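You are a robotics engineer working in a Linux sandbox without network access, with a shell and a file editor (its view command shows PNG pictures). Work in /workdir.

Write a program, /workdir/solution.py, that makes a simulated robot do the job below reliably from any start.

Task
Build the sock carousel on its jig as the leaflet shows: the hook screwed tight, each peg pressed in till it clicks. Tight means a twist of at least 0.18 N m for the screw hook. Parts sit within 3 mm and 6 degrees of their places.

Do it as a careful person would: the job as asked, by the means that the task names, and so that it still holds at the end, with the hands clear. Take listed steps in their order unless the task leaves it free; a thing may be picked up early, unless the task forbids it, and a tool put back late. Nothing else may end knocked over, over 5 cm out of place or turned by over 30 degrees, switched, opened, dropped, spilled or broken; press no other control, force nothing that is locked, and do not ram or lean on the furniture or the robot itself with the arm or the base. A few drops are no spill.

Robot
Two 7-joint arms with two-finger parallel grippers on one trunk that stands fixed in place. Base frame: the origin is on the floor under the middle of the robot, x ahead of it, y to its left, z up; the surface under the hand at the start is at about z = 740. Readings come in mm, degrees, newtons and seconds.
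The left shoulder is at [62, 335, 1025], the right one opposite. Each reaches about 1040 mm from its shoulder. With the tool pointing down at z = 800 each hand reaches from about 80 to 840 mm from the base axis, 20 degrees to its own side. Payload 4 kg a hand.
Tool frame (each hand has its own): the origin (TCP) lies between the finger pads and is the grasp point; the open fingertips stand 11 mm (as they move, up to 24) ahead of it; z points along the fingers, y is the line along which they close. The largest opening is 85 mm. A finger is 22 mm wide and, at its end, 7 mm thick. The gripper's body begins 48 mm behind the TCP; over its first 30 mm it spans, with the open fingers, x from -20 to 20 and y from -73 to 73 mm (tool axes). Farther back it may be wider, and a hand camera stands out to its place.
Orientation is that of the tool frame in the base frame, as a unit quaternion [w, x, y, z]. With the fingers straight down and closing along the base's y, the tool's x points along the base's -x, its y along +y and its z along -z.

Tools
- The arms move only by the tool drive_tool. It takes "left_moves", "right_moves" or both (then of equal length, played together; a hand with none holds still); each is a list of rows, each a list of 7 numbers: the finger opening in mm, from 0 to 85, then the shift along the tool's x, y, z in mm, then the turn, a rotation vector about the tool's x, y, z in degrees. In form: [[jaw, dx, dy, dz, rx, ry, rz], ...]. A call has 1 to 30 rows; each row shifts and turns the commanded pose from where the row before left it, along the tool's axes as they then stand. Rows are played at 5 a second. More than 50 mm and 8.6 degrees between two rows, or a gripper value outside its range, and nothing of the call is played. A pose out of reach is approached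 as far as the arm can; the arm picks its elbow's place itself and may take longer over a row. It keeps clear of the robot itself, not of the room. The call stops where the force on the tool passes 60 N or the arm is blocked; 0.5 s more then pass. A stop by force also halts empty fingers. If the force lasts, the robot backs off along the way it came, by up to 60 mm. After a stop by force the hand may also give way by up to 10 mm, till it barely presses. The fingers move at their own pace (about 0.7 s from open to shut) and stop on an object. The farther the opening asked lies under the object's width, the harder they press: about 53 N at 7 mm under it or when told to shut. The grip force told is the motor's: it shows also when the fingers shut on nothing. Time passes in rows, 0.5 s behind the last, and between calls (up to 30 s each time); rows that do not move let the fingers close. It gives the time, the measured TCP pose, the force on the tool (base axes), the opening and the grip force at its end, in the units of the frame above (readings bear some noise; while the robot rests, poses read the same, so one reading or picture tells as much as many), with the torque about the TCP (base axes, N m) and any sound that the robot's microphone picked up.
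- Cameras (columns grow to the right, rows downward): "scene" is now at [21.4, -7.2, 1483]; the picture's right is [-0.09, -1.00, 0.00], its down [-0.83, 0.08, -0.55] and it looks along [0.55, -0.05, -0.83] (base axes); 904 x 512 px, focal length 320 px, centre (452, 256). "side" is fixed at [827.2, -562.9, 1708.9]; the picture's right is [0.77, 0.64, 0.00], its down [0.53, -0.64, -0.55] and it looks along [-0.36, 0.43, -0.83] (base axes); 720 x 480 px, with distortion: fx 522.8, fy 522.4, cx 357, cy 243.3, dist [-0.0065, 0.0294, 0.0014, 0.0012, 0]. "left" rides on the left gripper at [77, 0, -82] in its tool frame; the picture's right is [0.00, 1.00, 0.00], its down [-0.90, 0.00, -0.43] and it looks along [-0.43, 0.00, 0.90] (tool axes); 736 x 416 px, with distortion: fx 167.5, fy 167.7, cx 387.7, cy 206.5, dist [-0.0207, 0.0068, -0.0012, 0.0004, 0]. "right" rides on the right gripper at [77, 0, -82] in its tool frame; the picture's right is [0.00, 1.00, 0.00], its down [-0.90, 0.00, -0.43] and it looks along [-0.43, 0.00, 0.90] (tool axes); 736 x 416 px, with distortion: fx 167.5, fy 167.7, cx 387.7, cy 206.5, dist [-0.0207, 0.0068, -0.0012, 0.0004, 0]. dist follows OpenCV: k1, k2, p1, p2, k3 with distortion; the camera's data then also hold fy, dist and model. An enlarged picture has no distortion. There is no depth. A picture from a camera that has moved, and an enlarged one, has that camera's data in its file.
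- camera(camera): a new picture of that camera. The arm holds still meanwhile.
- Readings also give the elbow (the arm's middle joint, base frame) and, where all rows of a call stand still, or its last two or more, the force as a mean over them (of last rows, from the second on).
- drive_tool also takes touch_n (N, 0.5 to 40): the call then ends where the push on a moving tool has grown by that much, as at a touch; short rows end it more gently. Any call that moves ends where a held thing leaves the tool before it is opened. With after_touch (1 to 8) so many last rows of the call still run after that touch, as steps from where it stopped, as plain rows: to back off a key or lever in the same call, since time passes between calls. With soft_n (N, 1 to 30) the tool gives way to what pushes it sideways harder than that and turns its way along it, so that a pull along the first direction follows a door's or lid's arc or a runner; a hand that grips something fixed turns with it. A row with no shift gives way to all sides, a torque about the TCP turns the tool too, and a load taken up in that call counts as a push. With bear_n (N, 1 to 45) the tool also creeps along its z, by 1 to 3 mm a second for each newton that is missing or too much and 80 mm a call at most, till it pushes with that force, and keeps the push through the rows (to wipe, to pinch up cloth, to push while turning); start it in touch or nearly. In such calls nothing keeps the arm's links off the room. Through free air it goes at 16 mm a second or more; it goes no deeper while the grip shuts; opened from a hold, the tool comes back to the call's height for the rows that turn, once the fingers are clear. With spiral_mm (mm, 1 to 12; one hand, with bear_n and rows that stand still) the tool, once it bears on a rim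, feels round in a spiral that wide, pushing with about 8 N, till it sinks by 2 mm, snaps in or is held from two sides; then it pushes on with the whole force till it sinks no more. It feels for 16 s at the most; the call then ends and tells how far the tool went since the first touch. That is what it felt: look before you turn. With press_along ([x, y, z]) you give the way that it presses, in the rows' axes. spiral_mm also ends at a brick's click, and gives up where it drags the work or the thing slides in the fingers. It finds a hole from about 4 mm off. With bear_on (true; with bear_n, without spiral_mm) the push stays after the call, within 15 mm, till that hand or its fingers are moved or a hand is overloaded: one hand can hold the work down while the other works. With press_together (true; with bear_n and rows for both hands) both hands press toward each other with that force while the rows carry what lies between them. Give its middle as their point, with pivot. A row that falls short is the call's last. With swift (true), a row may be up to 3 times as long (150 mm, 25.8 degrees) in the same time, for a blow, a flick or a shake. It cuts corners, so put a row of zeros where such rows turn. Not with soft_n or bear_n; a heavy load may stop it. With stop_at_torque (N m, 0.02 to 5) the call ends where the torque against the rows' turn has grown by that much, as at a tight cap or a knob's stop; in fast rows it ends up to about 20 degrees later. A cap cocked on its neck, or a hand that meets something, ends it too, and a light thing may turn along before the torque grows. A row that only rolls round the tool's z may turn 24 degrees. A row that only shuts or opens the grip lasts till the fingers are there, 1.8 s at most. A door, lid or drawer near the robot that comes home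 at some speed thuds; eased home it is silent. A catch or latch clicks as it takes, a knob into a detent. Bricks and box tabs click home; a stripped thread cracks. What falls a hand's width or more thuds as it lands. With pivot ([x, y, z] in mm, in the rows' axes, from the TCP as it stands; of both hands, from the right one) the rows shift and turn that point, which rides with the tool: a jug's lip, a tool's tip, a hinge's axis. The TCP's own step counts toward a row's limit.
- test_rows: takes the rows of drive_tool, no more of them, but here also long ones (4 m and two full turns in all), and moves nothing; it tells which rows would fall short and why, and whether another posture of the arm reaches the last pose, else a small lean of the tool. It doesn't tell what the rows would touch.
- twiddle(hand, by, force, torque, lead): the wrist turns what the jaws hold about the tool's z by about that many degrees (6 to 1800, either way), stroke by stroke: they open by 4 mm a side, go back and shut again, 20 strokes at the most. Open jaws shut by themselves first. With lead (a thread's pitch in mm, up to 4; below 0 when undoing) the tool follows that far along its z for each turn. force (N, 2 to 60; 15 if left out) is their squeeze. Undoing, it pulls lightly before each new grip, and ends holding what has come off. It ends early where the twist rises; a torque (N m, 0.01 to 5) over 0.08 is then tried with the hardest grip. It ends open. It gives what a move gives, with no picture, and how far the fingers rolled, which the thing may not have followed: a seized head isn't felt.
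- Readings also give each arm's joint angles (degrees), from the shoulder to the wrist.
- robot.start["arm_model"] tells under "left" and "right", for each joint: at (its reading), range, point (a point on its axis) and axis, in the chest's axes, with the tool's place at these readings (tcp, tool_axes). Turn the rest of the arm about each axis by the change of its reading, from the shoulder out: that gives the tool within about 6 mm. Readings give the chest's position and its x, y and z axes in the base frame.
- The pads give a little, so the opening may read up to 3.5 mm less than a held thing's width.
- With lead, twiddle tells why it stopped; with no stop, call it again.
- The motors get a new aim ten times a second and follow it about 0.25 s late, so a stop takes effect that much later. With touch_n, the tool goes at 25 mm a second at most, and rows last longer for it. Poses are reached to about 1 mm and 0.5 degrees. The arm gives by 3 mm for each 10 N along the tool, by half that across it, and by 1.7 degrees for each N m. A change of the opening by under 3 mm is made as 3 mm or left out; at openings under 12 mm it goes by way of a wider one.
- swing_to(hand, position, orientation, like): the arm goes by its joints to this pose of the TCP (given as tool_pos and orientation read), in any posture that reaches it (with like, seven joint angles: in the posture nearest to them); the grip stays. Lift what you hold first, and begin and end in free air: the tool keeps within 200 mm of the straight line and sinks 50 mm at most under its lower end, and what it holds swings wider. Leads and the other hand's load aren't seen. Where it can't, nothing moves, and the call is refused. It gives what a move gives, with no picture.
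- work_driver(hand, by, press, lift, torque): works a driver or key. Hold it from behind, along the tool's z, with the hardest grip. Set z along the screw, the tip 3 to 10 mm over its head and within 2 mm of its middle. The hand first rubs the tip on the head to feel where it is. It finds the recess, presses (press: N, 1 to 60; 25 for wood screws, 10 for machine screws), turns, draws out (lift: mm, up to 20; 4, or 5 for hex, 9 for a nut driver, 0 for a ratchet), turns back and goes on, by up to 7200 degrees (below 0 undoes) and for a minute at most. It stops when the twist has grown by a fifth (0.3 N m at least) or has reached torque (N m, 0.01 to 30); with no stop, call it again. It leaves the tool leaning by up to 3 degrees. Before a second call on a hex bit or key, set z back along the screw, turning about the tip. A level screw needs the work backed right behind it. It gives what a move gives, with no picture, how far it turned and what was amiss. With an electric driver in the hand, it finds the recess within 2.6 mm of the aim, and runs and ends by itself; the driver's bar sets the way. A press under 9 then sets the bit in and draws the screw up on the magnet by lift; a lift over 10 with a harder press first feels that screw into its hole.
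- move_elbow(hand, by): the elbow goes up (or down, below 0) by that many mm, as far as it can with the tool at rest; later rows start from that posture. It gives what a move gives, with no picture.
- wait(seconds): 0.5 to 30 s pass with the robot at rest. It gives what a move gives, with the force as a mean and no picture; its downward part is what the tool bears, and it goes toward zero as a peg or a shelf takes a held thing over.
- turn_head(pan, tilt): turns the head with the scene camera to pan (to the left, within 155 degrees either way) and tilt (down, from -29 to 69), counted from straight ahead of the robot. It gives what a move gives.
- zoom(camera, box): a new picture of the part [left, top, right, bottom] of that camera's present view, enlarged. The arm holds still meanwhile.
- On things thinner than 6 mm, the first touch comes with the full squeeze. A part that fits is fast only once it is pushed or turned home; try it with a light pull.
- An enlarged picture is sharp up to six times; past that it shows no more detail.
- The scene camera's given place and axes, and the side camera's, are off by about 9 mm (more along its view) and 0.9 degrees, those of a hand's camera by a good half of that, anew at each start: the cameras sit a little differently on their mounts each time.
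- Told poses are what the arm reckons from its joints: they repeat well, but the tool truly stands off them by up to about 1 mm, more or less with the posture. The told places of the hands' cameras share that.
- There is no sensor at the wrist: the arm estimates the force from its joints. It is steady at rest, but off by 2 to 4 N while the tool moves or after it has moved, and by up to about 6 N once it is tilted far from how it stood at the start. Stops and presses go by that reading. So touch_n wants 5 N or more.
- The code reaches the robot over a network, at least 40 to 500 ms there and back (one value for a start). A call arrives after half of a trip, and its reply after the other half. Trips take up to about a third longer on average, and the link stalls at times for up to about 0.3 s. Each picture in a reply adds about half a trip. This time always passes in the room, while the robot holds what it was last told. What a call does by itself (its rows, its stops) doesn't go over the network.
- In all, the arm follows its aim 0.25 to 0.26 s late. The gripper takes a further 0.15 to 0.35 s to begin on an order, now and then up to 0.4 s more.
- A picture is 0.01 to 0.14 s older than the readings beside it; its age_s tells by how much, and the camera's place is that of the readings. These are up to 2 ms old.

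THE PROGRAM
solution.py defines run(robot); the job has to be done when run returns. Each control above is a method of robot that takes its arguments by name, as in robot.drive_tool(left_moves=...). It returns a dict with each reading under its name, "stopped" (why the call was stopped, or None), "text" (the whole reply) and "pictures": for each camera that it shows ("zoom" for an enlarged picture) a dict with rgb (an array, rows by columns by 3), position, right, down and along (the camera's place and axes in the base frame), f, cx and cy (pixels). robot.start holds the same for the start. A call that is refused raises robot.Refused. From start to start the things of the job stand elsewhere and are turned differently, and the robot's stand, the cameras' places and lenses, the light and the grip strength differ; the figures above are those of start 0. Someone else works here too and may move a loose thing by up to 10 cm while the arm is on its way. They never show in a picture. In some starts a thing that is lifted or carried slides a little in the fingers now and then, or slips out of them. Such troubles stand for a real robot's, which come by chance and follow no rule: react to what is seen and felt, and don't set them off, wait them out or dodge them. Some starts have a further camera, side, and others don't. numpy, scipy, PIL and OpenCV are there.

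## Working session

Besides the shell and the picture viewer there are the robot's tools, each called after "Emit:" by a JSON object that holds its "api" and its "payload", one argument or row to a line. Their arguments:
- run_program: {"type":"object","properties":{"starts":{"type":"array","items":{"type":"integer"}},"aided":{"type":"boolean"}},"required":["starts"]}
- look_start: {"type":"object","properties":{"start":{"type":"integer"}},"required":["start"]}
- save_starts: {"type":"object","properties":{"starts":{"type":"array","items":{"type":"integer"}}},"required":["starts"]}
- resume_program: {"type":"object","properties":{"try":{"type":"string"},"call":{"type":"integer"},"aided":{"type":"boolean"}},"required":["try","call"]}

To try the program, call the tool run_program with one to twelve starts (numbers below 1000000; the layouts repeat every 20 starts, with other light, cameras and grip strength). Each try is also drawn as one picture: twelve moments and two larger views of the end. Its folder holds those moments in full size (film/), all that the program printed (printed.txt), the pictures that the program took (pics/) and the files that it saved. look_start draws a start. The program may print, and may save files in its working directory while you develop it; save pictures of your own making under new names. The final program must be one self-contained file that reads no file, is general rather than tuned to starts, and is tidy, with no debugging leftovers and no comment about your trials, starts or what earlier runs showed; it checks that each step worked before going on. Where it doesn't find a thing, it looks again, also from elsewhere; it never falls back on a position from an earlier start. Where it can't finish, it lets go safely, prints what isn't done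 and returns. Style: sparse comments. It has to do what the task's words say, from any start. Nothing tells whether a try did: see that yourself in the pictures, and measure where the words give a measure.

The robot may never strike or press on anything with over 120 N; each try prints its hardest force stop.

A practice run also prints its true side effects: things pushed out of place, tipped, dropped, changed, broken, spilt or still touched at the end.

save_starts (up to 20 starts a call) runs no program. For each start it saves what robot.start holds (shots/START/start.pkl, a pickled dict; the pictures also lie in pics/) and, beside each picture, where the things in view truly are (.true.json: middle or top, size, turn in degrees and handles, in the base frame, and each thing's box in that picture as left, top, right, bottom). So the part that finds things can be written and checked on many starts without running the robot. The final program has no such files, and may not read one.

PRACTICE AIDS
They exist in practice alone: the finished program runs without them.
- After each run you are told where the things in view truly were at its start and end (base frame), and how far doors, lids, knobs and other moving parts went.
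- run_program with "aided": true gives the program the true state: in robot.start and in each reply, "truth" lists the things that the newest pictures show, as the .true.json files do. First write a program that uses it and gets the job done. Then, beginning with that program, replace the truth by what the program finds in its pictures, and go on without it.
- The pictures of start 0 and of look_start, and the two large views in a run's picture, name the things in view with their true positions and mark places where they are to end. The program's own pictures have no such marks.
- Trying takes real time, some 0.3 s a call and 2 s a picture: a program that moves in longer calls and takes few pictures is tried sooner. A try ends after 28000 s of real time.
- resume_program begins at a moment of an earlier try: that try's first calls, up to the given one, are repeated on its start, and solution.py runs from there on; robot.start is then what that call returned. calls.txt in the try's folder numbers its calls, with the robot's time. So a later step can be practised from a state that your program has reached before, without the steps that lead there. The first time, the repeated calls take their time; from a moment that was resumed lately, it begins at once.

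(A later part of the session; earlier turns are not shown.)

```bash
cd /workdir && ls && ls src work runs && wc -l src/* work/*.py && cat src/a_geo.py src/b_parts.py
```

```text
pics
runs
shots
solution.py
src
start0
work
runs:
002_start1
003_start0
004_start0
005_start0
006_start0
007_start0
008_start0
009_start0
010_start0
011_start0
012_start0
013_start0

src:
a_geo.py
b_parts.py
c_view.py
d_hand.py

work:
a.png
b.png
c1.py
c2.py
cal0.pkl
dbg.py
dev.py
e1.py
e2.py
e3.py
e4.py
e5.py
e5a.py
e6.py
f1.py
f2.py
f3.py
f4.py
f5.py
f6.py
g1.py
m0.png
m1.png
mo.py
mont.py
tk.py
tr.py
  171 src/a_geo.py
  140 src/b_parts.py
  134 src/c_view.py
   85 src/d_hand.py
   12 work/c1.py
   17 work/c2.py
   16 work/dbg.py
   69 work/dev.py
   24 work/e1.py
   16 work/e2.py
   54 work/e3.py
    9 work/e4.py
   15 work/e5.py
   43 work/e5a.py
   29 work/e6.py
   33 work/f1.py
   18 work/f2.py
   21 work/f3.py
   38 work/f4.py
   12 work/f5.py
   18 work/f6.py
   10 work/g1.py
   12 work/mo.py
   10 work/mont.py
   52 work/tk.py
   17 work/tr.py
 1075 total
"""Builds the sock carousel: hub, four arms, cover, hook, red pegs, yellow pegs.

Lengths are mm, angles degrees. A pose is a 4x4 matrix in the base frame.
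"""
import cv2
import numpy as np
from scipy.spatial.transform import Rotation

TABLE = 740.0


# ---------------------------------------------------------------- poses

def shift(x=0.0, y=0.0, z=0.0):
    T = np.eye(4)
    T[:3, 3] = x, y, z
    return T


def turn(x=0.0, y=0.0, z=0.0):
    T = np.eye(4)
    T[:3, :3] = Rotation.from_rotvec([x, y, z], degrees=True).as_matrix()
    return T


def nudge(v):
    return shift(*v[:3]) @ turn(*v[3:])


def inv(T):
    return np.linalg.inv(T)


def apply(T, P):
    return np.asarray(P, float) @ T[:3, :3].T + T[:3, 3]


def rotvec(T):
    return Rotation.from_matrix(T[:3, :3]).as_rotvec(degrees=True)


def heading(T):
    return np.degrees(np.arctan2(T[1, 0], T[0, 0]))


def tilt(T):
    return np.degrees(np.arccos(np.clip(T[2, 2], -1, 1)))


def wrap(a, period=360.0):
    return (a + period / 2) % period - period / 2


def unit(v):
    return v / np.maximum(np.linalg.norm(v, axis=-1, keepdims=True), 1e-9)


def apart(A, B):
    return np.linalg.norm(A[:3, 3] - B[:3, 3]), np.linalg.norm(rotvec(inv(A) @ B))


FLIP = turn(y=180)


# ---------------------------------------------------------------- shapes

class Shape:
    """Edges to be seen, tubes whose outline is seen, and convex solids that hide things."""

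    def __init__(self, step=1.5):
        self.step = step
        self.points, self.tangents = np.zeros((0, 3)), np.zeros((0, 3))
        self.cores, self.axes, self.radii = np.zeros((0, 3)), np.zeros((0, 3)), np.zeros(0)
        self.solids = []

    def _along(self, a, b):
        a, b = np.array(a, float), np.array(b, float)
        n = int(np.linalg.norm(b - a) / self.step + 0.37) + 1
        return a + np.outer((np.arange(n) + 1) / (n + 1), b - a), np.tile(unit(b - a), (n, 1))

    def _edge(self, points, tangents):
        self.points = np.vstack([self.points, points])
        self.tangents = np.vstack([self.tangents, tangents])

    def line(self, a, b):
        self._edge(*self._along(a, b))

    def rectangle(self, x0, x1, y0, y1, z):
        corners = [(x0, y0, z), (x1, y0, z), (x1, y1, z), (x0, y1, z)]
        for k in range(4):
            self.line(corners[k - 1], corners[k])

    def arc(self, x, y, z, r, start=0.0, end=360.0):
        n = max(8, int(np.radians(end - start) * r / self.step + 0.37))
        a = np.radians(start + (end - start) * (np.arange(n) + 0.5) / n)
        c, s = np.cos(a), np.sin(a)
        self._edge(np.c_[x + r * c, y + r * s, z + 0 * a], np.c_[-s, c, 0 * a])

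    def tube(self, a, b, r):
        cores, axes = self._along(a, b)
        self.cores = np.vstack([self.cores, cores])
        self.axes = np.vstack([self.axes, axes])
        self.radii = np.r_[self.radii, np.full(len(cores), r)]

    def prism(self, outline, z0, z1):
        a = np.array(outline, float)
        e = np.roll(a, -1, 0) - a
        n = unit(np.c_[e[:, 1], -e[:, 0], 0 * e[:, 0]])
        sides = np.c_[n, -(n[:, :2] * a).sum(1)]
        self.solids.append(np.vstack([sides, [0, 0, 1, -z1], [0, 0, -1, z0]]))

    def block(self, x0, x1, y0, y1, z0, z1):
        self.prism([(x0, y0), (x1, y0), (x1, y1), (x0, y1)], z0, z1)

    def drum(self, x, y, r, z0, z1, sides=16):
        a = np.arange(sides) * 2 * np.pi / sides
        self.prism(np.c_[x + r * np.cos(a), y + r * np.sin(a)], z0, z1)

    def box(self, x0, x1, y0, y1, z0, z1, foot=True):
        self.block(x0, x1, y0, y1, z0, z1)
        self.rectangle(x0, x1, y0, y1, z1)
        if foot:
            self.rectangle(x0, x1, y0, y1, z0)
        for x in (x0, x1):
            for y in (y0, y1):
                self.line((x, y, z0), (x, y, z1))

    def cylinder(self, x, y, r, z0, z1, foot=True):
        self.drum(x, y, r, z0, z1, 24 if r > 10 else 8)
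        self.arc(x, y, z1, r)
        if foot:
            self.arc(x, y, z0, r)
        self.tube((x, y, z0), (x, y, z1), r)

    def add(self, other, T=np.eye(4), edges=True):
        if edges:
            self._edge(apply(T, other.points), other.tangents @ T[:3, :3].T)
            self.cores = np.vstack([self.cores, apply(T, other.cores)])
            self.axes = np.vstack([self.axes, other.axes @ T[:3, :3].T])
            self.radii = np.r_[self.radii, other.radii]
        back = inv(T)
        self.solids += [planes @ back for planes in other.solids]
        return self

    def edges(self, eye):
        ray = eye - self.cores
        ray -= self.axes * (ray * self.axes).sum(1, keepdims=True)
        sine = (self.radii / np.maximum(np.linalg.norm(ray, axis=1), self.radii + 0.1))[:, None]
        ray = unit(ray)
        side = np.cross(self.axes, ray) * np.sqrt(1 - sine ** 2)
        r = self.radii[:, None]
        rims = [self.cores + r * (ray * sine + s * side) for s in (1, -1)]
        return np.vstack([self.points, *rims]), np.vstack([self.tangents, self.axes, self.axes])

    def hides(self, eye, points, margin=-0.3):
        hidden = np.zeros(len(points), bool)
        ray = points - eye
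        for planes in self.solids:
            height = planes[:, :3] @ eye + planes[:, 3] - margin
            rate = ray @ planes[:, :3].T
            t = -height / np.where(np.abs(rate) < 1e-9, 1e-9, rate)
            enter = np.where(rate < 0, t, 0).max(1)
            leave = np.where(rate >= 0, t, 1).min(1)
            hidden |= enter < np.minimum(leave, 1)
        return hidden

    def clearance(self, points):
        gaps = [(points @ planes[:, :3].T + planes[:, 3]).max(1) for planes in self.solids]
        return np.min(gaps, axis=0)


# ---------------------------------------------------------------- the kit and the gripper

def jig_shape():
    """Origin on the table under the key, x toward one of the forks."""
    s = Shape(3).add(board_shape(), turn(z=45))
    post, fork, screw = Shape(1.5), Shape(2), Shape()
    post.cylinder(0, 0, 22, 12, 69.6)
    post.block(-8, 8, -8, 8, 70, 76)
    post.rectangle(-8, 8, -8, 8, 69.8)
    post.rectangle(-7, 7, -7, 7, 77)
    fork.block(109.6, 123.2, -17.9, 17.9, 12, 82)
    fork.rectangle(109.6, 123.2, -17.9, 17.9, 12)
    for x in (109.6, 123.2):
        fork.line((x, -11, 82.1), (x, 11, 82.1))
    for side in (1, -1):
        y0, y1 = sorted((14 * side, 17.9 * side))
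        fork.block(109.6, 123.2, y0, y1, 82, 89.6)
        fork.rectangle(109.6, 123.2, y0, y1, 89.6)
        for x in (109.6, 123.2):
            fork.line((x, 17.9 * side, 12), (x, 17.9 * side, 89.6))
    screw.arc(100.3, 0, 12.5, 4.5)
    for k in range(4):
        s.add(fork, turn(z=90 * k)).add(screw, turn(z=90 * k + 45))
    return s.add(post)


def board_shape():
    s = Shape(3)
    s.box(-119.8, 119.8, -119.8, 119.8, 0, 12, foot=False)
    return s


def hub_shape():
    s, quarter = Shape(1.2), Shape(1.2)
    s.cylinder(0, 0, 29.1, -2, 10, foot=False)
    s.arc(0, 0, 0, 29.1)
    s.box(-9.7, 9.7, -9.7, 9.7, 10, 21.5)
    s.drum(0, 0, 4, 21.5, 44.4, 8)
    s.tube((0, 0, 21.5), (0, 0, 44.4), 4)
    s.arc(0, 0, 45.3, 3)
    corners = [(10.9, 10.9), (26.8, 10.9), (10.9, 26.8)]
    quarter.prism([*corners[:2], (20.4, 20.4), corners[2]], 10, 21.4)
    for z in (10, 21.4):
        for end in corners[1:]:
            quarter.line((*corners[0], z), (*end, z))
    for corner in corners:
        quarter.line((*corner, 10), (*corner, 21.4))
    quarter.arc(0, 0, 21.4, 28.9, 22, 68)
    quarter.drum(20.1, 0, 2.7, 10, 17.8, 8)
    quarter.tube((20.1, 0, 10), (20.1, 0, 17.8), 2.75)
    quarter.arc(20.1, 0, 18.8, 2.2)
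    for k in range(4):
        s.add(quarter, turn(z=90 * k))
    return Shape().add(s, shift(z=2))


def arm_shape():
    """Origin under the middle, x from the pin hole toward the tip."""
    s = Shape(1.5)
    s.box(-74.9, 74.9, -9.9, 9.9, 0, 12)
    s.arc(-66, 0, 12, 3.17)
    s.rectangle(-52.2, -16, -2.05, 2.05, 12)
    for x in SLOTS.values():
        s.rectangle(x - 10.5, x + 10.5, -5.2, 5.2, 12)
    return s


def cover_shape():
    s = Shape(1.5)
    s.cylinder(0, 0, 29, 0, 10)
    s.arc(0, 0, 10, 4.5)
    return s


def hook_shape():
    """Origin under the nut, the ring in the x-z plane."""
    s = Shape(1.2)
    s.cylinder(0, 0, 14.2, 0, 17.5)
    s.drum(0, 0, 12, 17.5, 19.2)
    s.arc(0, 0, 19.2, 12.1)
    s.drum(0, 0, 2.5, 19, 34, 6)
    path = [(0, 0, 20.5), (0, 0, 34)]
    path += [(20.3 * np.cos(a), 0, 58 + 20.3 * np.sin(a)) for a in np.radians(np.linspace(-44, 188, 14))]
    for a, b in zip(path, path[1:]):
        s.tube(a, b, 3.3)
    return s


def peg_head_shape():
    """Origin under the head, x along it; its edges are rounded."""
    s, r = Shape(1.0), 1.8
    x, y, z0, z1 = 14 - r, 7 - r, r, 14 - r
    s.block(-14, 14, -y, y, z0, z1)
    s.block(-x, x, -7, 7, z0, z1)
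    s.block(-x, x, -y, y, 0, 14)
    s.block(-13.3, 13.3, -6.3, 6.3, 0.7, 13.3)
    for a in (1, -1):
        for z in (z0, z1):
            s.tube((-x, a * y, z), (x, a * y, z), r)
            s.tube((a * x, -y, z), (a * x, y, z), r)
        for b in (1, -1):
            s.tube((a * x, b * y, z0), (a * x, b * y, z1), r)
    return s


def peg_shape():
    s = peg_head_shape()
    s.block(-9.4, 9.4, -4.4, 4.4, -12, 0)
    outline = [(9.7, -14), (5.3, -52), (3.8, -59.6)]
    legs = Shape()
    legs.prism([(-9.7, -14), (-3.8, -59.6), (3.8, -59.6), (9.7, -14)], -4.4, 4.4)
    s.add(legs, turn(x=90))
    s.rectangle(-3.8, 3.8, -4.4, 4.4, -59.6)
    for a in (1, -1):
        for y in (4.4, -4.4):
            s.line((9.4 * a, y, 0), (9.4 * a, y, -12))
            for (x0, z0), (x1, z1) in zip(outline, outline[1:]):
                s.line((a * x0, y, z0), (a * x1, y, z1))
    return s


def finger_reach(gap):
    """How far the fingertips stand ahead of the TCP."""
    return min(24.2, -32.4 + np.sqrt(57.15 ** 2 - (gap / 2 - 5.3) ** 2))


def fingers_shape(gap):
    s, tip = Shape(), finger_reach(gap)
    for side in (1, -1):
        s.block(-11.5, 11.5, *sorted((side * gap / 2, side * (gap / 2 + 9))), tip - 38, tip + 0.5)
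        s.block(-19, 19, *sorted((side * (gap / 2 - 2), side * 75)), -80, tip - 36)
    return s


SLOTS = {"red": 4.2, "yellow": 56.1}
JIG, HUB, ARM, COVER, HOOK = jig_shape(), hub_shape(), arm_shape(), cover_shape(), hook_shape()
HEAD, PEG = peg_head_shape(), peg_shape()
CAMERA = shift(77, 0, -82) @ turn(z=90) @ turn(x=-25.55)
```

```bash
cd /workdir && cat src/c_view.py src/d_hand.py
```

```text
# ---------------------------------------------------------------- pictures

class View:
    """An enlarged picture with its camera; `mask` holds what stands in the way."""

    def __init__(self, picture, mount=np.eye(4), mask=None):
        self.rgb = picture["rgb"]
        self.f = picture["f"]
        self.centre = np.array([picture["cx"], picture["cy"]]) - 0.5
        self.told = camera_pose(picture)
        self.pose = self.told @ mount
        self.mask = mask or Shape()
        self.size = np.array(self.rgb.shape[1::-1])
        self.tone = cv2.GaussianBlur(self.rgb.astype(np.float32), (0, 0), 0.9)

    @property
    def eye(self):
        return self.pose[:3, 3]

    def project(self, points):
        q = (points - self.eye) @ self.pose[:3, :3]
        return self.centre + self.f * q[..., :2] / np.maximum(q[..., 2:], 1.0)

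    def rays(self, pixels):
        q = (np.asarray(pixels, float) - self.centre) / self.f
        return np.concatenate([q, np.ones_like(q[..., :1])], -1) @ self.pose[:3, :3].T

    def on_level(self, pixels, z):
        rays = self.rays(pixels)
        return self.eye + rays * (z - self.eye[2]) / np.minimum(rays[..., 2:], -1e-3)

    def inside(self, pixels, border=3):
        return ((pixels > border) & (pixels < self.size - 1 - border)).all(-1)

    def sample(self, image, pixels):
        flat = pixels.reshape(len(pixels), -1, 2).astype(np.float32)
        parts = [cv2.remap(image, flat[k:k + 20000], None, cv2.INTER_LINEAR, borderMode=cv2.BORDER_REPLICATE)
                 for k in range(0, len(flat), 20000)]
        return np.concatenate(parts).reshape(pixels.shape[:-1] + image.shape[2:])

    def visible(self, shape, T):
        """Edge points of the shape at T that can be seen, in the shape's own frame."""
        eye = apply(inv(T), self.eye)
        points, tangents = shape.edges(eye)
        world = apply(T, points)
        keep = self.inside(self.project(world)) & ~shape.hides(eye, points)
        keep &= ~self.mask.hides(self.eye, world, 0.3)
        keep &= np.abs((unit(points - eye) * tangents).sum(1)) < 0.97
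        return np.flatnonzero(keep), points[keep], tangents[keep]

    def normals(self, points, tangents):
        pixels = self.project(points)
        t = unit(self.project(points + 0.2 * tangents) - pixels)
        return pixels, np.stack([-t[..., 1], t[..., 0]], -1)

    def find_edges(self, points, tangents, reach):
        """Looks across each edge, `reach` mm either way, for the picture's nearest strong edge."""
        pixels, normals = self.normals(points, tangents)
        scale = self.f / ((points - self.eye) @ self.pose[:3, 2])
        span = np.maximum(reach * scale, 2.0)[:, None]
        n = int(min(span.max(), 70)) + 2
        steps = np.arange(-n, n + 1.0)
        across = pixels[:, None] + steps[:, None] * normals[:, None]
        along = np.stack([normals[:, 1], -normals[:, 0]], -1)[:, None]
        tone = sum(self.sample(self.tone, across + k * along) for k in (-1.5, 0, 1.5)) / 3
        slope = np.linalg.norm(tone[:, 2:] - tone[:, :-2], axis=2) / 2 / (tone.mean((1, 2))[:, None] + 25)
        mid, steps = slope[:, 1:-1], steps[2:-2]
        peak = (mid >= slope[:, :-2]) & (mid > slope[:, 2:]) & (np.abs(steps) <= span)
        worth = peak * np.minimum(mid, 0.12) * np.exp(-(steps / span) ** 2)
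        best, row = worth.argmax(1), np.arange(len(points))
        a, b, c = slope[row, best], slope[row, best + 1], slope[row, best + 2]
        offset = steps[best] + np.clip((a - c) / np.minimum(2 * (a - 2 * b + c), -1e-9), -1, 1)
        weight = np.clip((b - 0.012) / 0.04, 0, 1) * (worth[row, best] > 0)
        return pixels + offset[:, None] * normals, normals / scale[:, None], weight


def camera_pose(picture):
    T = np.eye(4)
    T[:3, :3] = Rotation.from_matrix(np.c_[picture["right"], picture["down"], picture["along"]]).as_matrix()
    T[:3, 3] = picture["position"]
    return T


def solve(stage, spread, reaches):
    """Fits parameters so that model edges meet picture edges.

    stage(v) sets the cameras and returns (view, shape, pose) triples; `spread` is how far each
    parameter may be expected to be from zero. Returns v and the share of edges that were met.
    """
    spread = np.asarray(spread, float)
    v = np.zeros(len(spread))
    share = 0.0
    for reach in reaches:
        pairs = []
        for view, shape, T in stage(v):
            _, points, tangents = view.visible(shape, T)
            if len(points):
                pairs.append((points, *view.find_edges(apply(T, points), tangents @ T[:3, :3].T, reach)))
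            else:
                pairs.append((points, np.zeros((0, 2)), np.zeros((0, 2)), np.zeros(0)))
        weight = np.concatenate([pair[3] for pair in pairs])
        if len(weight) < 12:
            return v, 0.0

        def misses(u):
            return np.concatenate([((view.project(apply(T, points)) - pixels) * normals).sum(1)
                                   for (view, _, T), (points, pixels, normals, _) in zip(stage(u), pairs)])

        miss = misses(v)
        slopes = np.stack([(misses(v + 0.01 * e) - miss) / 0.01 for e in np.eye(len(v))], 1)
        step, left = np.zeros(len(v)), miss
        for soft in (reach, reach / 2, reach / 4, reach / 4):
            w = weight / (1 + (left / soft) ** 2) ** 2 / max(reach / 2, 0.5) ** 2
            step = -np.linalg.solve(slopes.T @ (slopes * w[:, None]) + np.diag(spread ** -2),
                                    slopes.T @ (w * miss) + v / spread ** 2)
            left = miss + slopes @ step
        v = v + step
        share = np.mean((weight > 0.15) & (np.abs(left) < max(reach / 2, 0.4)))
    stage(v)
    return v, share


FLAT = (20, 20, 0, 0, 0, 20)
FINE = (1.5, 1.0, 0.7, 0.5)


def fit(views, shape, T, spread=FLAT, reaches=FINE):
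    """Refines the pose T; `spread` is the freedom along and about the shape's own axes."""
    spread = np.asarray(spread, float)
    free = np.eye(6)[spread > 0]
    v, share = solve(lambda u: [(view, shape, T @ nudge(u @ free)) for view in views], spread[spread > 0], reaches)
    return T @ nudge(v @ free), share


# ---------------------------------------------------------------- the hands

class Hand:
    def __init__(self, robot, side):
        self.robot, self.side = robot, side
        self.reply = robot.start
        self.aim = self.pose
        self.jaw = 85.0
        self.mount = np.eye(4)
        self.lens = robot.start["pictures"][side]

    def read(self, name):
        return self.reply[f"{self.side}_{name}"]

    @property
    def pose(self):
        w, x, y, z = self.read("orientation")
        T = shift(*self.read("tool_pos"))
        T[:3, :3] = Rotation.from_quat([x, y, z, w]).as_matrix()
        return T

    @property
    def gap(self):
        return self.read("finger_gap")

    def rows(self, poses, step=45.0, spin=8.0):
        rows, at = [], self.aim
        for goal in poses:
            way, swing = goal[:3, 3] - at[:3, 3], rotvec(inv(at) @ goal)
            n = int(max(1, np.ceil(np.linalg.norm(way) / step), np.ceil(np.linalg.norm(swing) / spin)))
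            axes = at[:3, :3]
            for _ in range(n):
                rows.append([float(v) for v in (self.jaw, *(way @ axes / n), *(swing / n))])
                axes = axes @ turn(*swing / n)[:3, :3]
            at = goal
        return rows

    def drive(self, rows, **options):
        self.reply = self.robot.drive_tool(**{f"{self.side}_moves": rows}, **options)
        return self.reply

    def go(self, *poses, step=45.0, spin=8.0, **options):
        """Moves through the poses; False where it was stopped or fell short."""
        rows = self.rows(poses, step, spin)
        calls = -(-len(rows) // 30)
        for part in np.array_split(np.array(rows), calls):
            reply = self.drive(part.tolist(), **options)
            if reply["stopped"] or "out of reach" in reply["text"]:
                self.aim = self.pose
                return False
        self.aim = poses[-1]
        return True

    def grip(self, jaw):
        self.jaw = float(jaw)
        self.drive([[self.jaw, 0, 0, 0, 0, 0, 0]])

    def look(self, points, border=8.0, held=None):
        """An enlarged picture that takes in the points with a border in mm."""
        eye = self.pose @ CAMERA @ self.mount
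        picture = zoom_on(self.robot, self.side, self.lens, eye, points, border)
        view = View(picture, self.mount)
        view.tool = view.told @ inv(CAMERA)
        view.mask.add(fingers_shape(self.gap), view.tool)
        return view


def zoom_on(robot, camera, lens, eye, points, border):
    height, width = lens["rgb"].shape[:2]
    q = apply(inv(eye), np.reshape(points, (-1, 3)))
    depth = np.maximum(q[:, 2:], 20)
    pixels = lens["f"] * q[:, :2] / depth + [lens["cx"], lens["cy"]]
    low, high = (pixels - lens["f"] * border / depth).min(0), (pixels + lens["f"] * border / depth).max(0)
    size = np.array([width, height])
    half = size / 2 * np.clip(((high - low) / size).max(), 1 / 6, 0.9)
    middle = np.clip((low + high) / 2, half, size - half)
    box = np.round(np.r_[middle - half, middle + half]).astype(int).tolist()
    return robot.zoom(camera=camera, box=box)["pictures"]["zoom"]


def downward(x, y, z, yaw=0.0):
    """Fingers down; the camera stands on the side away from `yaw`."""
    return shift(x, y, z) @ turn(z=yaw) @ FLIP
```

```bash
cd /workdir && cat work/dbg.py work/e5a.py work/e5.py work/e6.py work/tk.py work/mo.py; ls runs/013_start0 runs/013_start0/pics | head -80
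```

```text
import pickle
np.set_printoptions(precision=2, suppress=True, linewidth=200)
LOG=[]
def ps(T): return f"{T[:3,3]} rv{rotvec(T)}"
def show(h,tag=''):
    r=h.reply
    print(f"{tag} t{r['t']} {h.side} {h.pose[:3,3]} F{h.read('force')} T{h.read('torque')} gap {h.gap} gf {h.read('grasp_force')} j7 {h.read('joint angles')[6]} stop {str(r['stopped'])[:110]}", {k:v for k,v in r.items() if k not in h.robot.start and 'stopped' not in k and 'allow' not in k and 'mean' not in k and k not in('truth',)})
def keep(tag,view,**k):
    LOG.append(dict(tag=tag,rgb=view.rgb,f=view.f,centre=view.centre,told=view.told,pose=view.pose,tool=getattr(view,'tool',None),solids=view.mask.solids,**k)); pickle.dump(LOG,open('log.pkl','wb'))
def over(name,view,items):
    im=view.rgb[:,:,::-1].copy()
    for shape,T in items:
        _,p,t=view.visible(shape,T)
        for u in view.project(apply(T,p)): cv2.circle(im,tuple(np.round(u*16).astype(int)),10,(255,0,255),-1,cv2.LINE_AA,4)
    cv2.imwrite(name+'.png',im)
def around(T,r): return apply(T,np.vstack([np.eye(3),-np.eye(3)])*r)
def setup(robot):
    if not robot.start.get('pictures') or 'left' not in robot.start['pictures'] or 'right' not in robot.start['pictures']:
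        robot.start['pictures']={h:robot.camera(camera=h)['pictures'][h] for h in('left','right')}
    L,R=Hand(robot,'left'),Hand(robot,'right')
    L.mount=nudge([-1.85,-3.45,-7.48,.05,-.29,.58]); R.mount=nudge([-3.5,1.02,-3.76,-.18,-.25,-.13])
    R.jig=shift(515.5-2.12,54-4.21,740-1.06)@turn(0.03,-.17,-.13)@turn(z=-45)
    L.jig=shift(515.5-1.02,54-3.2,740.4)@turn(0.04,-.22,-.21)@turn(z=-45)
    return L,R
def trav(h,T,z=960):
    A=h.aim.copy(); A[2,3]=max(A[2,3],z); B=T.copy(); B[2,3]=max(B[2,3],z)
    d=wrap(heading(B@FLIP)-heading(A@FLIP)); s=-1 if h.side=='left' else 1; sh=np.array([60,-330*s])
    az=lambda X:np.degrees(np.arctan2(X[1,3]-sh[1],X[0,3]-sh[0]))
    j=h.read('joint angles')[6]+s*(d-(az(B)-az(A)))
    d-=s*360*round(j/360)
    M=shift(*(A[:3,3]+B[:3,3])/2)@turn(z=d/2)@shift(*-A[:3,3])@A
    ok=h.go(A,M,B,T)
    if not ok: show(h,'TRAV')
def pts(shape,T): return apply(T,np.vstack([shape.points,shape.cores]))
def inhand(h,shape,rel,name,sp=(3,1,3,1,4,2)):
    v=h.look(pts(shape,h.pose@rel)); T,s=fit([v],shape,v.tool@rel,sp,(2,1.5,1,.7,.5,.5)); d=inv(rel)@inv(v.tool)@T; print(name,'inhand',ps(d),round(s,2)); over(name,v,[(shape,T)]); keep(name,v,T=T)
    return inv(v.tool)@T,v
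def pick(h,shape,T,G,jaw,name,sp=FLAT,lift=100):
    h.jaw=jaw; trav(h,shift(z=60)@T@G,900)
    v=h.look(pts(shape,T)); T,s=fit([v],shape,T,sp,(4,3,2,1.5,1,.7,.5)); print(name,ps(T),round(s,2)); keep(name+'_lie',v,T=T)
    h.go(T@G,step=8,touch_n=8); h.grip(0); show(h,'grasp'); h.go(shift(z=lift)@h.aim,step=15)
    return inv(G)
def servo(h,want,tol=.35):
    for k in range(5):
        e=want[:3,3]-h.pose[:3,3]
        if np.hypot(*e[:2])<tol: break
        T=shift(e[0]*(1 if k else .5),e[1]*(1 if k else .5),0)@h.aim
        h.go(shift(0,3,4)@T,shift(z=2)@T,T,step=1.7)
    print('   servo',k,e)
def place(h,shape,rel,goal,entry,name,jaw,others):
    trav(h,shift(z=entry+14)@goal@inv(rel))
    rel,v=inhand(h,shape,rel,name)
    D=goal@inv(v.tool@rel); want=D@h.pose
    h.go(shift(z=entry+2)@D@h.aim,step=4); servo(h,shift(z=entry+2)@want)
    h.go(shift(z=-entry-5)@h.aim,step=1.5,touch_n=8); print('miss',h.pose[:3,3]-want[:3,3]); show(h)
    if jaw:
        h.grip(jaw); h.go(shift(z=40)@h.aim,step=15)
        v=h.look(pts(shape,goal)); v.mask.add(others,edges=False); T,s=fit([v],shape,goal,(3,3,3,2,2,2)); print(name,'seated',ps(inv(goal)@T),round(s,2)); over(name+'_in',v,[(shape,T)]); keep(name+'_in',v,T=T)
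    return rel,want
def run(robot):
    L,R=setup(robot)
    L.go(downward(400,400,1000,90))
    rel=pick(R,HUB,shift(621.4,-120.7,740)@turn(z=48.2-90),downward(0,0,3+finger_reach(58),45),80,'hub')
    place(R,HUB,rel,R.jig@shift(z=70.5),7,'hub',75,Shape())
    trav(R,downward(400,-400,1000,-90))
    v=None
    for k,(x,y,a) in enumerate([(403,220,57),(657,194,-67),(517,270,-108),(725,437,-78)]):
        T=shift(x,y,740.5)@turn(z=a)
        rel=pick(L,ARM,T,downward(-8,0,2.5+finger_reach(20),0 if k else 180),40,f'arm{k}')
        place(L,ARM,rel,L.jig@turn(z=90*k)@shift(86.1,0,80.5),12,f'arm{k}',34,Shape().add(HUB,L.jig@shift(z=70.5)))
    trav(L,downward(400,400,1000,90))
    rel=pick(R,COVER,shift(486.6,-458.1,740.4),downward(0,0,2+finger_reach(58),0),80,'cover',(20,20,0,0,0,0))
    place(R,COVER,rel,R.jig@turn(z=45)@shift(z=93),24,'cover',72,Shape())
    trav(R,downward(400,-400,1000,-90))
def run(robot):
    L,R=setup(robot); L.jaw=34
    H=shift(571.6,-286.75,754.4)@turn(-1.93,120.94,105.92)
    c=apply(H,[0,0,9]); ax=H[:3,2]
    G=inv(H)@downward(c[0],c[1],743.5+finger_reach(28),np.degrees(np.arctan2(-ax[1],-ax[0])))
    rel=pick(R,HOOK,H,G,50,'hook',(10,10,10,3,3,10))
    rel,v=inhand(R,HOOK,rel,'hook1',(3,3,3,8,8,20))
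    trav(R,downward(400,50,1000,-90),1000)
    R.go(shift(400,200,950)@turn(x=45)@turn(z=-90)@FLIP); show(R)
    rel,v=inhand(R,HOOK,rel,'hook2',(3,3,3,8,8,20))
    H=v.tool@rel
    B=min([shift(z=41+24.2)@turn(z=a)@FLIP for a in(0,180)],key=lambda B:(H@B)[0,0])
    L.jaw=30
    L.go(downward(400,400,1100,0),H@B@shift(z=-75)); show(L)
    v=L.look(pts(HOOK,H)); v.mask.add(fingers_shape(28),R.pose); H2,s=fit([v],HOOK,H,(2,2,2,.5,.5,.5),(3,2,1.5,1,.7,.5)); print('recv',ps(inv(H)@H2),s); over('hook3',v,[(HOOK,H2)])
    L.go(H2@B,step=6,touch_n=8); show(L); L.grip(0); show(L); show(R)
    R.grip(50); R.go(R.aim@shift(z=-50),step=10); show(L)
    v=R.look(pts(HOOK,H)); v.mask.add(fingers_shape(7),L.pose); H3,s=fit([v],HOOK,H,(3,3,3,5,5,5),(3,2,1.5,1,.7,.5)); print('giver sees',ps(inv(H)@H3),s); over('hook4',v,[(HOOK,H3)])
    rel,v=inhand(L,HOOK,inv(B),'hook5',(3,1.5,3,3,4,3))
    R.go(downward(400,-100,1050,-90),downward(400,-400,1000,-90))
    L.go(downward(400,250,1000,0)); 
    top=L.jig@turn(z=45+180*(B[0,0]>0)+270)@shift(z=94.6)
    rel,want=place(L,HOOK,rel,top,23,'hook6',0,Shape())
    print(L.reply['text'])
    v=L.look(pts(HOOK,L.pose@rel),15); over('hook7',v,[])
    robot.zoom(camera='side',box=[385,165,470,230])
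    for k in range(5):
        L.drive([[0,0,0,0,0,0,20]]*4,bear_n=8,stop_at_torque=.25); show(L,'turn'); print(L.pose[:3,3]-want[:3,3],heading(L.pose@FLIP))
    robot.zoom(camera='side',box=[385,165,470,230])
import sys,glob,pickle,json,os
for f in sorted(glob.glob('/workdir/src/[a-y]_*.py')): exec(compile(open(f).read(),f,'exec'))
np.set_printoptions(precision=2, suppress=True, linewidth=200)
def draw(view,items,sc=1.0,reach=None):
    im=cv2.resize(view.rgb[:,:,::-1],None,fx=sc,fy=sc,interpolation=cv2.INTER_CUBIC).copy()
    for shape,T in items:
        _,p,t=view.visible(shape,T)
        for u in view.project(apply(T,p)):
            cv2.circle(im,tuple(np.round(((u+.5)*sc-.5)*16).astype(int)),12,(255,0,255),-1,cv2.LINE_AA,4)
    return im
def tile(ims,cols,out,sc=1):
    H=max(i.shape[0] for i in ims);W=max(i.shape[1] for i in ims)
    rows=(len(ims)+cols-1)//cols
    M=np.zeros((rows*H,cols*W,3),np.uint8)
    for k,i in enumerate(ims): M[k//cols*H:k//cols*H+i.shape[0],k%cols*W:k%cols*W+i.shape[1]]=i
    if sc!=1: M=cv2.resize(M,None,fx=sc,fy=sc,interpolation=cv2.INTER_AREA)
    cv2.imwrite(out,M)
def ps(T): return f"{T[:3,3]} rv{rotvec(T)}"
def fitdims(build,dims,free,stage,nv,spread,reaches):
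    """stage(v)-> list of (view,T); joint fit of dims"""
    dims=dict(dims); v=np.zeros(nv); spread=np.r_[spread,np.full(len(free),3.)]
    for reach in reaches:
        sh=build(**dims); pairs=[]
        for view,T in stage(v):
            idx,p,t=view.visible(sh,T)
            pairs.append((idx,apply(inv(T),view.eye),*view.find_edges(apply(T,p),t@T[:3,:3].T,reach)))
        weight=np.concatenate([p[-1] for p in pairs])
        def mis(u,s): return np.concatenate([((view.project(apply(T,s.edges(eye)[0][idx]))-px)*n).sum(1) for (view,T),(idx,eye,px,n,_) in zip(stage(u),pairs)])
        m=mis(v,sh); J=[(mis(v+.01*e,sh)-m)/.01 for e in np.eye(nv)]
        for k in free:
            for eps in (1e-4,-1e-4):
                s2=build(**{**dims,k:dims[k]+eps})
                if len(s2.points)==len(sh.points) and len(s2.cores)==len(sh.cores): break
            J.append((mis(v,s2)-m)/eps)
        J=np.stack(J,1); left=m
        for soft in (reach,reach/2,reach/4,reach/4):
            w=weight/(1+(left/soft)**2)**2/.25
            st=-np.linalg.solve(J.T@(J*w[:,None])+np.diag(spread**-2.),J.T@(w*m)+np.r_[v,np.zeros(len(free))]/spread**2); left=m+J@st
        v=v+st[:nv]
        for k,x in zip(free,st[nv:]): dims[k]+=x
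    stage(v)
    print('median miss',np.median(np.abs(left[weight>.3])),'share',np.mean((weight>.15)&(np.abs(left)<.4)))
    print({k:round(float(x),2) for k,x in dims.items()})
    return v,dims
def load(path):
    out=[]
    for e in pickle.load(open(path,'rb')):
        C=e['told']; v=View(dict(rgb=e['rgb'],f=e['f'],cx=e['centre'][0]+.5,cy=e['centre'][1]+.5,right=C[:3,0],down=C[:3,1],along=C[:3,2],position=C[:3,3]))
        v.pose=e['pose']; v.tool=e['tool']; v.mask.solids=e['solids']; v.e=e; v.tag=e['tag']; out.append(v)
    return out
import inspect
dd=lambda f:{k:p.default for k,p in inspect.signature(f).parameters.items()}
import sys,cv2,numpy as np,glob
# usage: mo.py out cols scale files...
out,cols,sc=sys.argv[1],int(sys.argv[2]),float(sys.argv[3])
ims=[]
for f in sys.argv[4:]:
    im=cv2.imread(f); im=cv2.resize(im,None,fx=sc,fy=sc,interpolation=cv2.INTER_AREA)
    cv2.putText(im,f.split('/')[-1][:-4],(5,18),0,.55,(0,0,255),2); ims.append(im)
H=max(i.shape[0] for i in ims);W=max(i.shape[1] for i in ims)
rows=(len(ims)+cols-1)//cols
M=np.zeros((rows*H,cols*W,3),np.uint8)
for k,i in enumerate(ims): M[k//cols*H:k//cols*H+i.shape[0],k%cols*W:k%cols*W+i.shape[1]]=i
cv2.imwrite(out,M)
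runs/013_start0:
calls.txt
film
film.png
hook1.png
hook2.png
hook3.png
hook4.png
hook5.png
hook6.png
hook7.png
log.pkl
pics
printed.txt
solution.py

runs/013_start0/pics:
109_left.json
109_left.png
110_right.json
110_right.png
113_zoom.json
113_zoom.png
117_zoom.json
117_zoom.png
121_zoom.json
121_zoom.png
123_zoom.json
123_zoom.png
129_zoom.json
129_zoom.png
130_zoom.json
130_zoom.png
136_zoom.json
136_zoom.png
141_zoom.json
141_zoom.png
142_zoom.json
142_zoom.png
149_zoom.json
149_zoom.png
```

```bash
cd /workdir && cat runs/013_start0/printed.txt | cut -c1-600; python work/mo.py work/m0.png 3 0.7 runs/013_start0/hook[3-7].png runs/013_start0/pics/142_zoom.png runs/013_start0/pics/149_zoom.png
```

```text
hook [ 571.77 -286.69  754.37] rv[ -3.53 120.55 104.88] 0.96
grasp t200.2 right [ 573.4 -277.   767.4] F[-0.5, 0.3, 0.3] T[0.01, -0.06, 0.02] gap 26.8 gf 53.2 j7 37.6 stop None {}
hook1 inhand [-0.61  1.3  -0.87] rv[-0.41  0.25 -0.77] 0.96
 t208.5 right [400.5 199.8 952.7] F[0.8, -0.6, 2.2] T[-0.09, -0.08, 0.11] gap 26.8 gf 52.5 j7 23.7 stop None {}
hook2 inhand [-0.04  0.07  0.09] rv[ 0.01 -0.09 -0.36] 0.91
 t214.7 left [ 400.1  309.2 1026. ] F[0.5, 0.7, -1.7] T[-0.2, 0.62, 0.27] gap 29.9 gf 0.0 j7 175.4 stop None {}
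recv [-0.56 -0.39  1.08] rv[-0.01  0.03  0.05] 0.7485380116959064
 t218.9 left [400.1 252.5 978.3] F[-0.7, 1.6, -1.0] T[-0.39, 0.41, 0.26] gap 29.9 gf 0.1 j7 158.1 stop None {}
 t220.5 left [400.4 252.4 978.5] F[-1.1, 0.5, -1.2] T[-0.52, 0.55, 0.49] gap 6.8 gf 52.3 j7 157.9 stop None {}
 t208.5 right [400.5 199.8 952.7] F[0.8, -0.6, 2.2] T[-0.09, -0.08, 0.11] gap 26.8 gf 52.5 j7 23.7 stop None {}
 t220.5 left [400.4 252.4 978.5] F[-1.1, 0.5, -1.2] T[-0.52, 0.55, 0.49] gap 6.8 gf 52.3 j7 157.9 stop None {}
giver sees [-0.   -1.18 -0.28] rv[-0.91  0.11 -0.65] 0.9692832764505119
hook5 inhand [-0.48 -0.46  2.14] rv[-0.34  1.57  0.52] 0.83
hook6 inhand [0.34 0.25 1.05] rv[ 0.22  0.4  -0.46] 0.88
   servo 1 [-0.28 -0.03  0.45]
miss [ 0.58  0.03 23.45]
 t246.1 left [514.4  47.8 921.1] F[2.1, -0.8, -1.3] T[0.11, 0.27, 0.31] gap 6.8 gf 52.0 j7 -125.1 stop stopped in row 5 (left hand): the force on the tool changed by as much as was asked; the commanded pose now li {}
t: 246.1
left_tool_pos: [514.4, 47.8, 921.1]
left_orientation: [-0.012, 0.709, 0.705, 0.009]
left_force: [2.1, -0.8, -1.3]
left_torque: [0.11, 0.27, 0.31]
left_finger_gap: 6.8
left_grasp_force: 52.0
left_joint angles: [29.7, 37.4, -4.9, 77.0, 4.7, 66.9, -125.1]
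left_elbow: [284.0, 207.8, 1359.1]
right_tool_pos: [400.7, -399.4, 1000.8]
right_orientation: [-0.002, 0.708, 0.706, -0.001]
right_force: [0.3, -0.3, 0.9]
right_torque: [-0.06, 0.2, 0.21]
right_finger_gap: 49.7
right_grasp_force: 0.1
right_joint angles: [-67.4, 26.0, -77.9, 104.4, 26.6, 72.0, 71.8]
right_elbow: [119.1, -499.0, 1406.1]
left joints allow a turn about the tool's z of: [340.0, -90.0]
chest position: [-0.1, -0.1, 1024.9]
chest axes: [[1.0, 0.0, 0.0], [0.0, 1.0, 0.0], [0.0, 0.0, 1.0]]
head pan, tilt: [-5.3, 56.4]
stopped in row 5 (left hand): the force on the tool changed by as much as was asked; the commanded pose now lies on the row's line, as far along as the tool got
turn t249.8 left [514.9  48.  917. ] F[1.2, 0.9, 9.3] T[-0.11, 0.33, 0.15] gap 6.8 gf 52.2 j7 -54.9 stop None {}
[ 1.08  0.23 19.35] -169.90578157044908
turn t252.7 left [514.6  47.1 916.6] F[-0.6, -0.7, 7.3] T[-0.21, 0.44, 0.16] gap 6.8 gf 52.0 j7 15.9 stop None {}
[ 0.78 -0.67 18.95] 109.95604541644626
turn t255.5 left [513.7  47.5 916.5] F[-0.6, 0.3, 8.3] T[0.07, 0.33, 0.11] gap 6.8 gf 52.3 j7 87.3 stop None {}
[-0.12 -0.27 18.85] 30.124330223972464
turn t258.4 left [513.9  48.4 916.1] F[-1.7, 1.5, 6.4] T[0.28, 0.36, 0.2] gap 6.8 gf 52.2 j7 160.7 stop None {}
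[ 0.08  0.63 18.45] -50.19813094420669
turn t260.0 left [513.1  48.9 914.6] F[0.9, 1.6, -1.6] T[-0.08, 0.14, 0.02] gap 6.8 gf 52.1 j7 176.7 stop stopped in row 2 (left hand): the force on the tool passed its limit at 61 N (the readings are from after the  {'left hand out of reach, approached as far as the arm can': 'row 2 (row 2: joint 6, 7 at its end (1 is at the shoulder); short by 0.0 mm and 12.0 degrees)', 'stops so far': '1, the hardest at 61 N'}
[-0.72  1.13 16.95] -74.4667903802036
```

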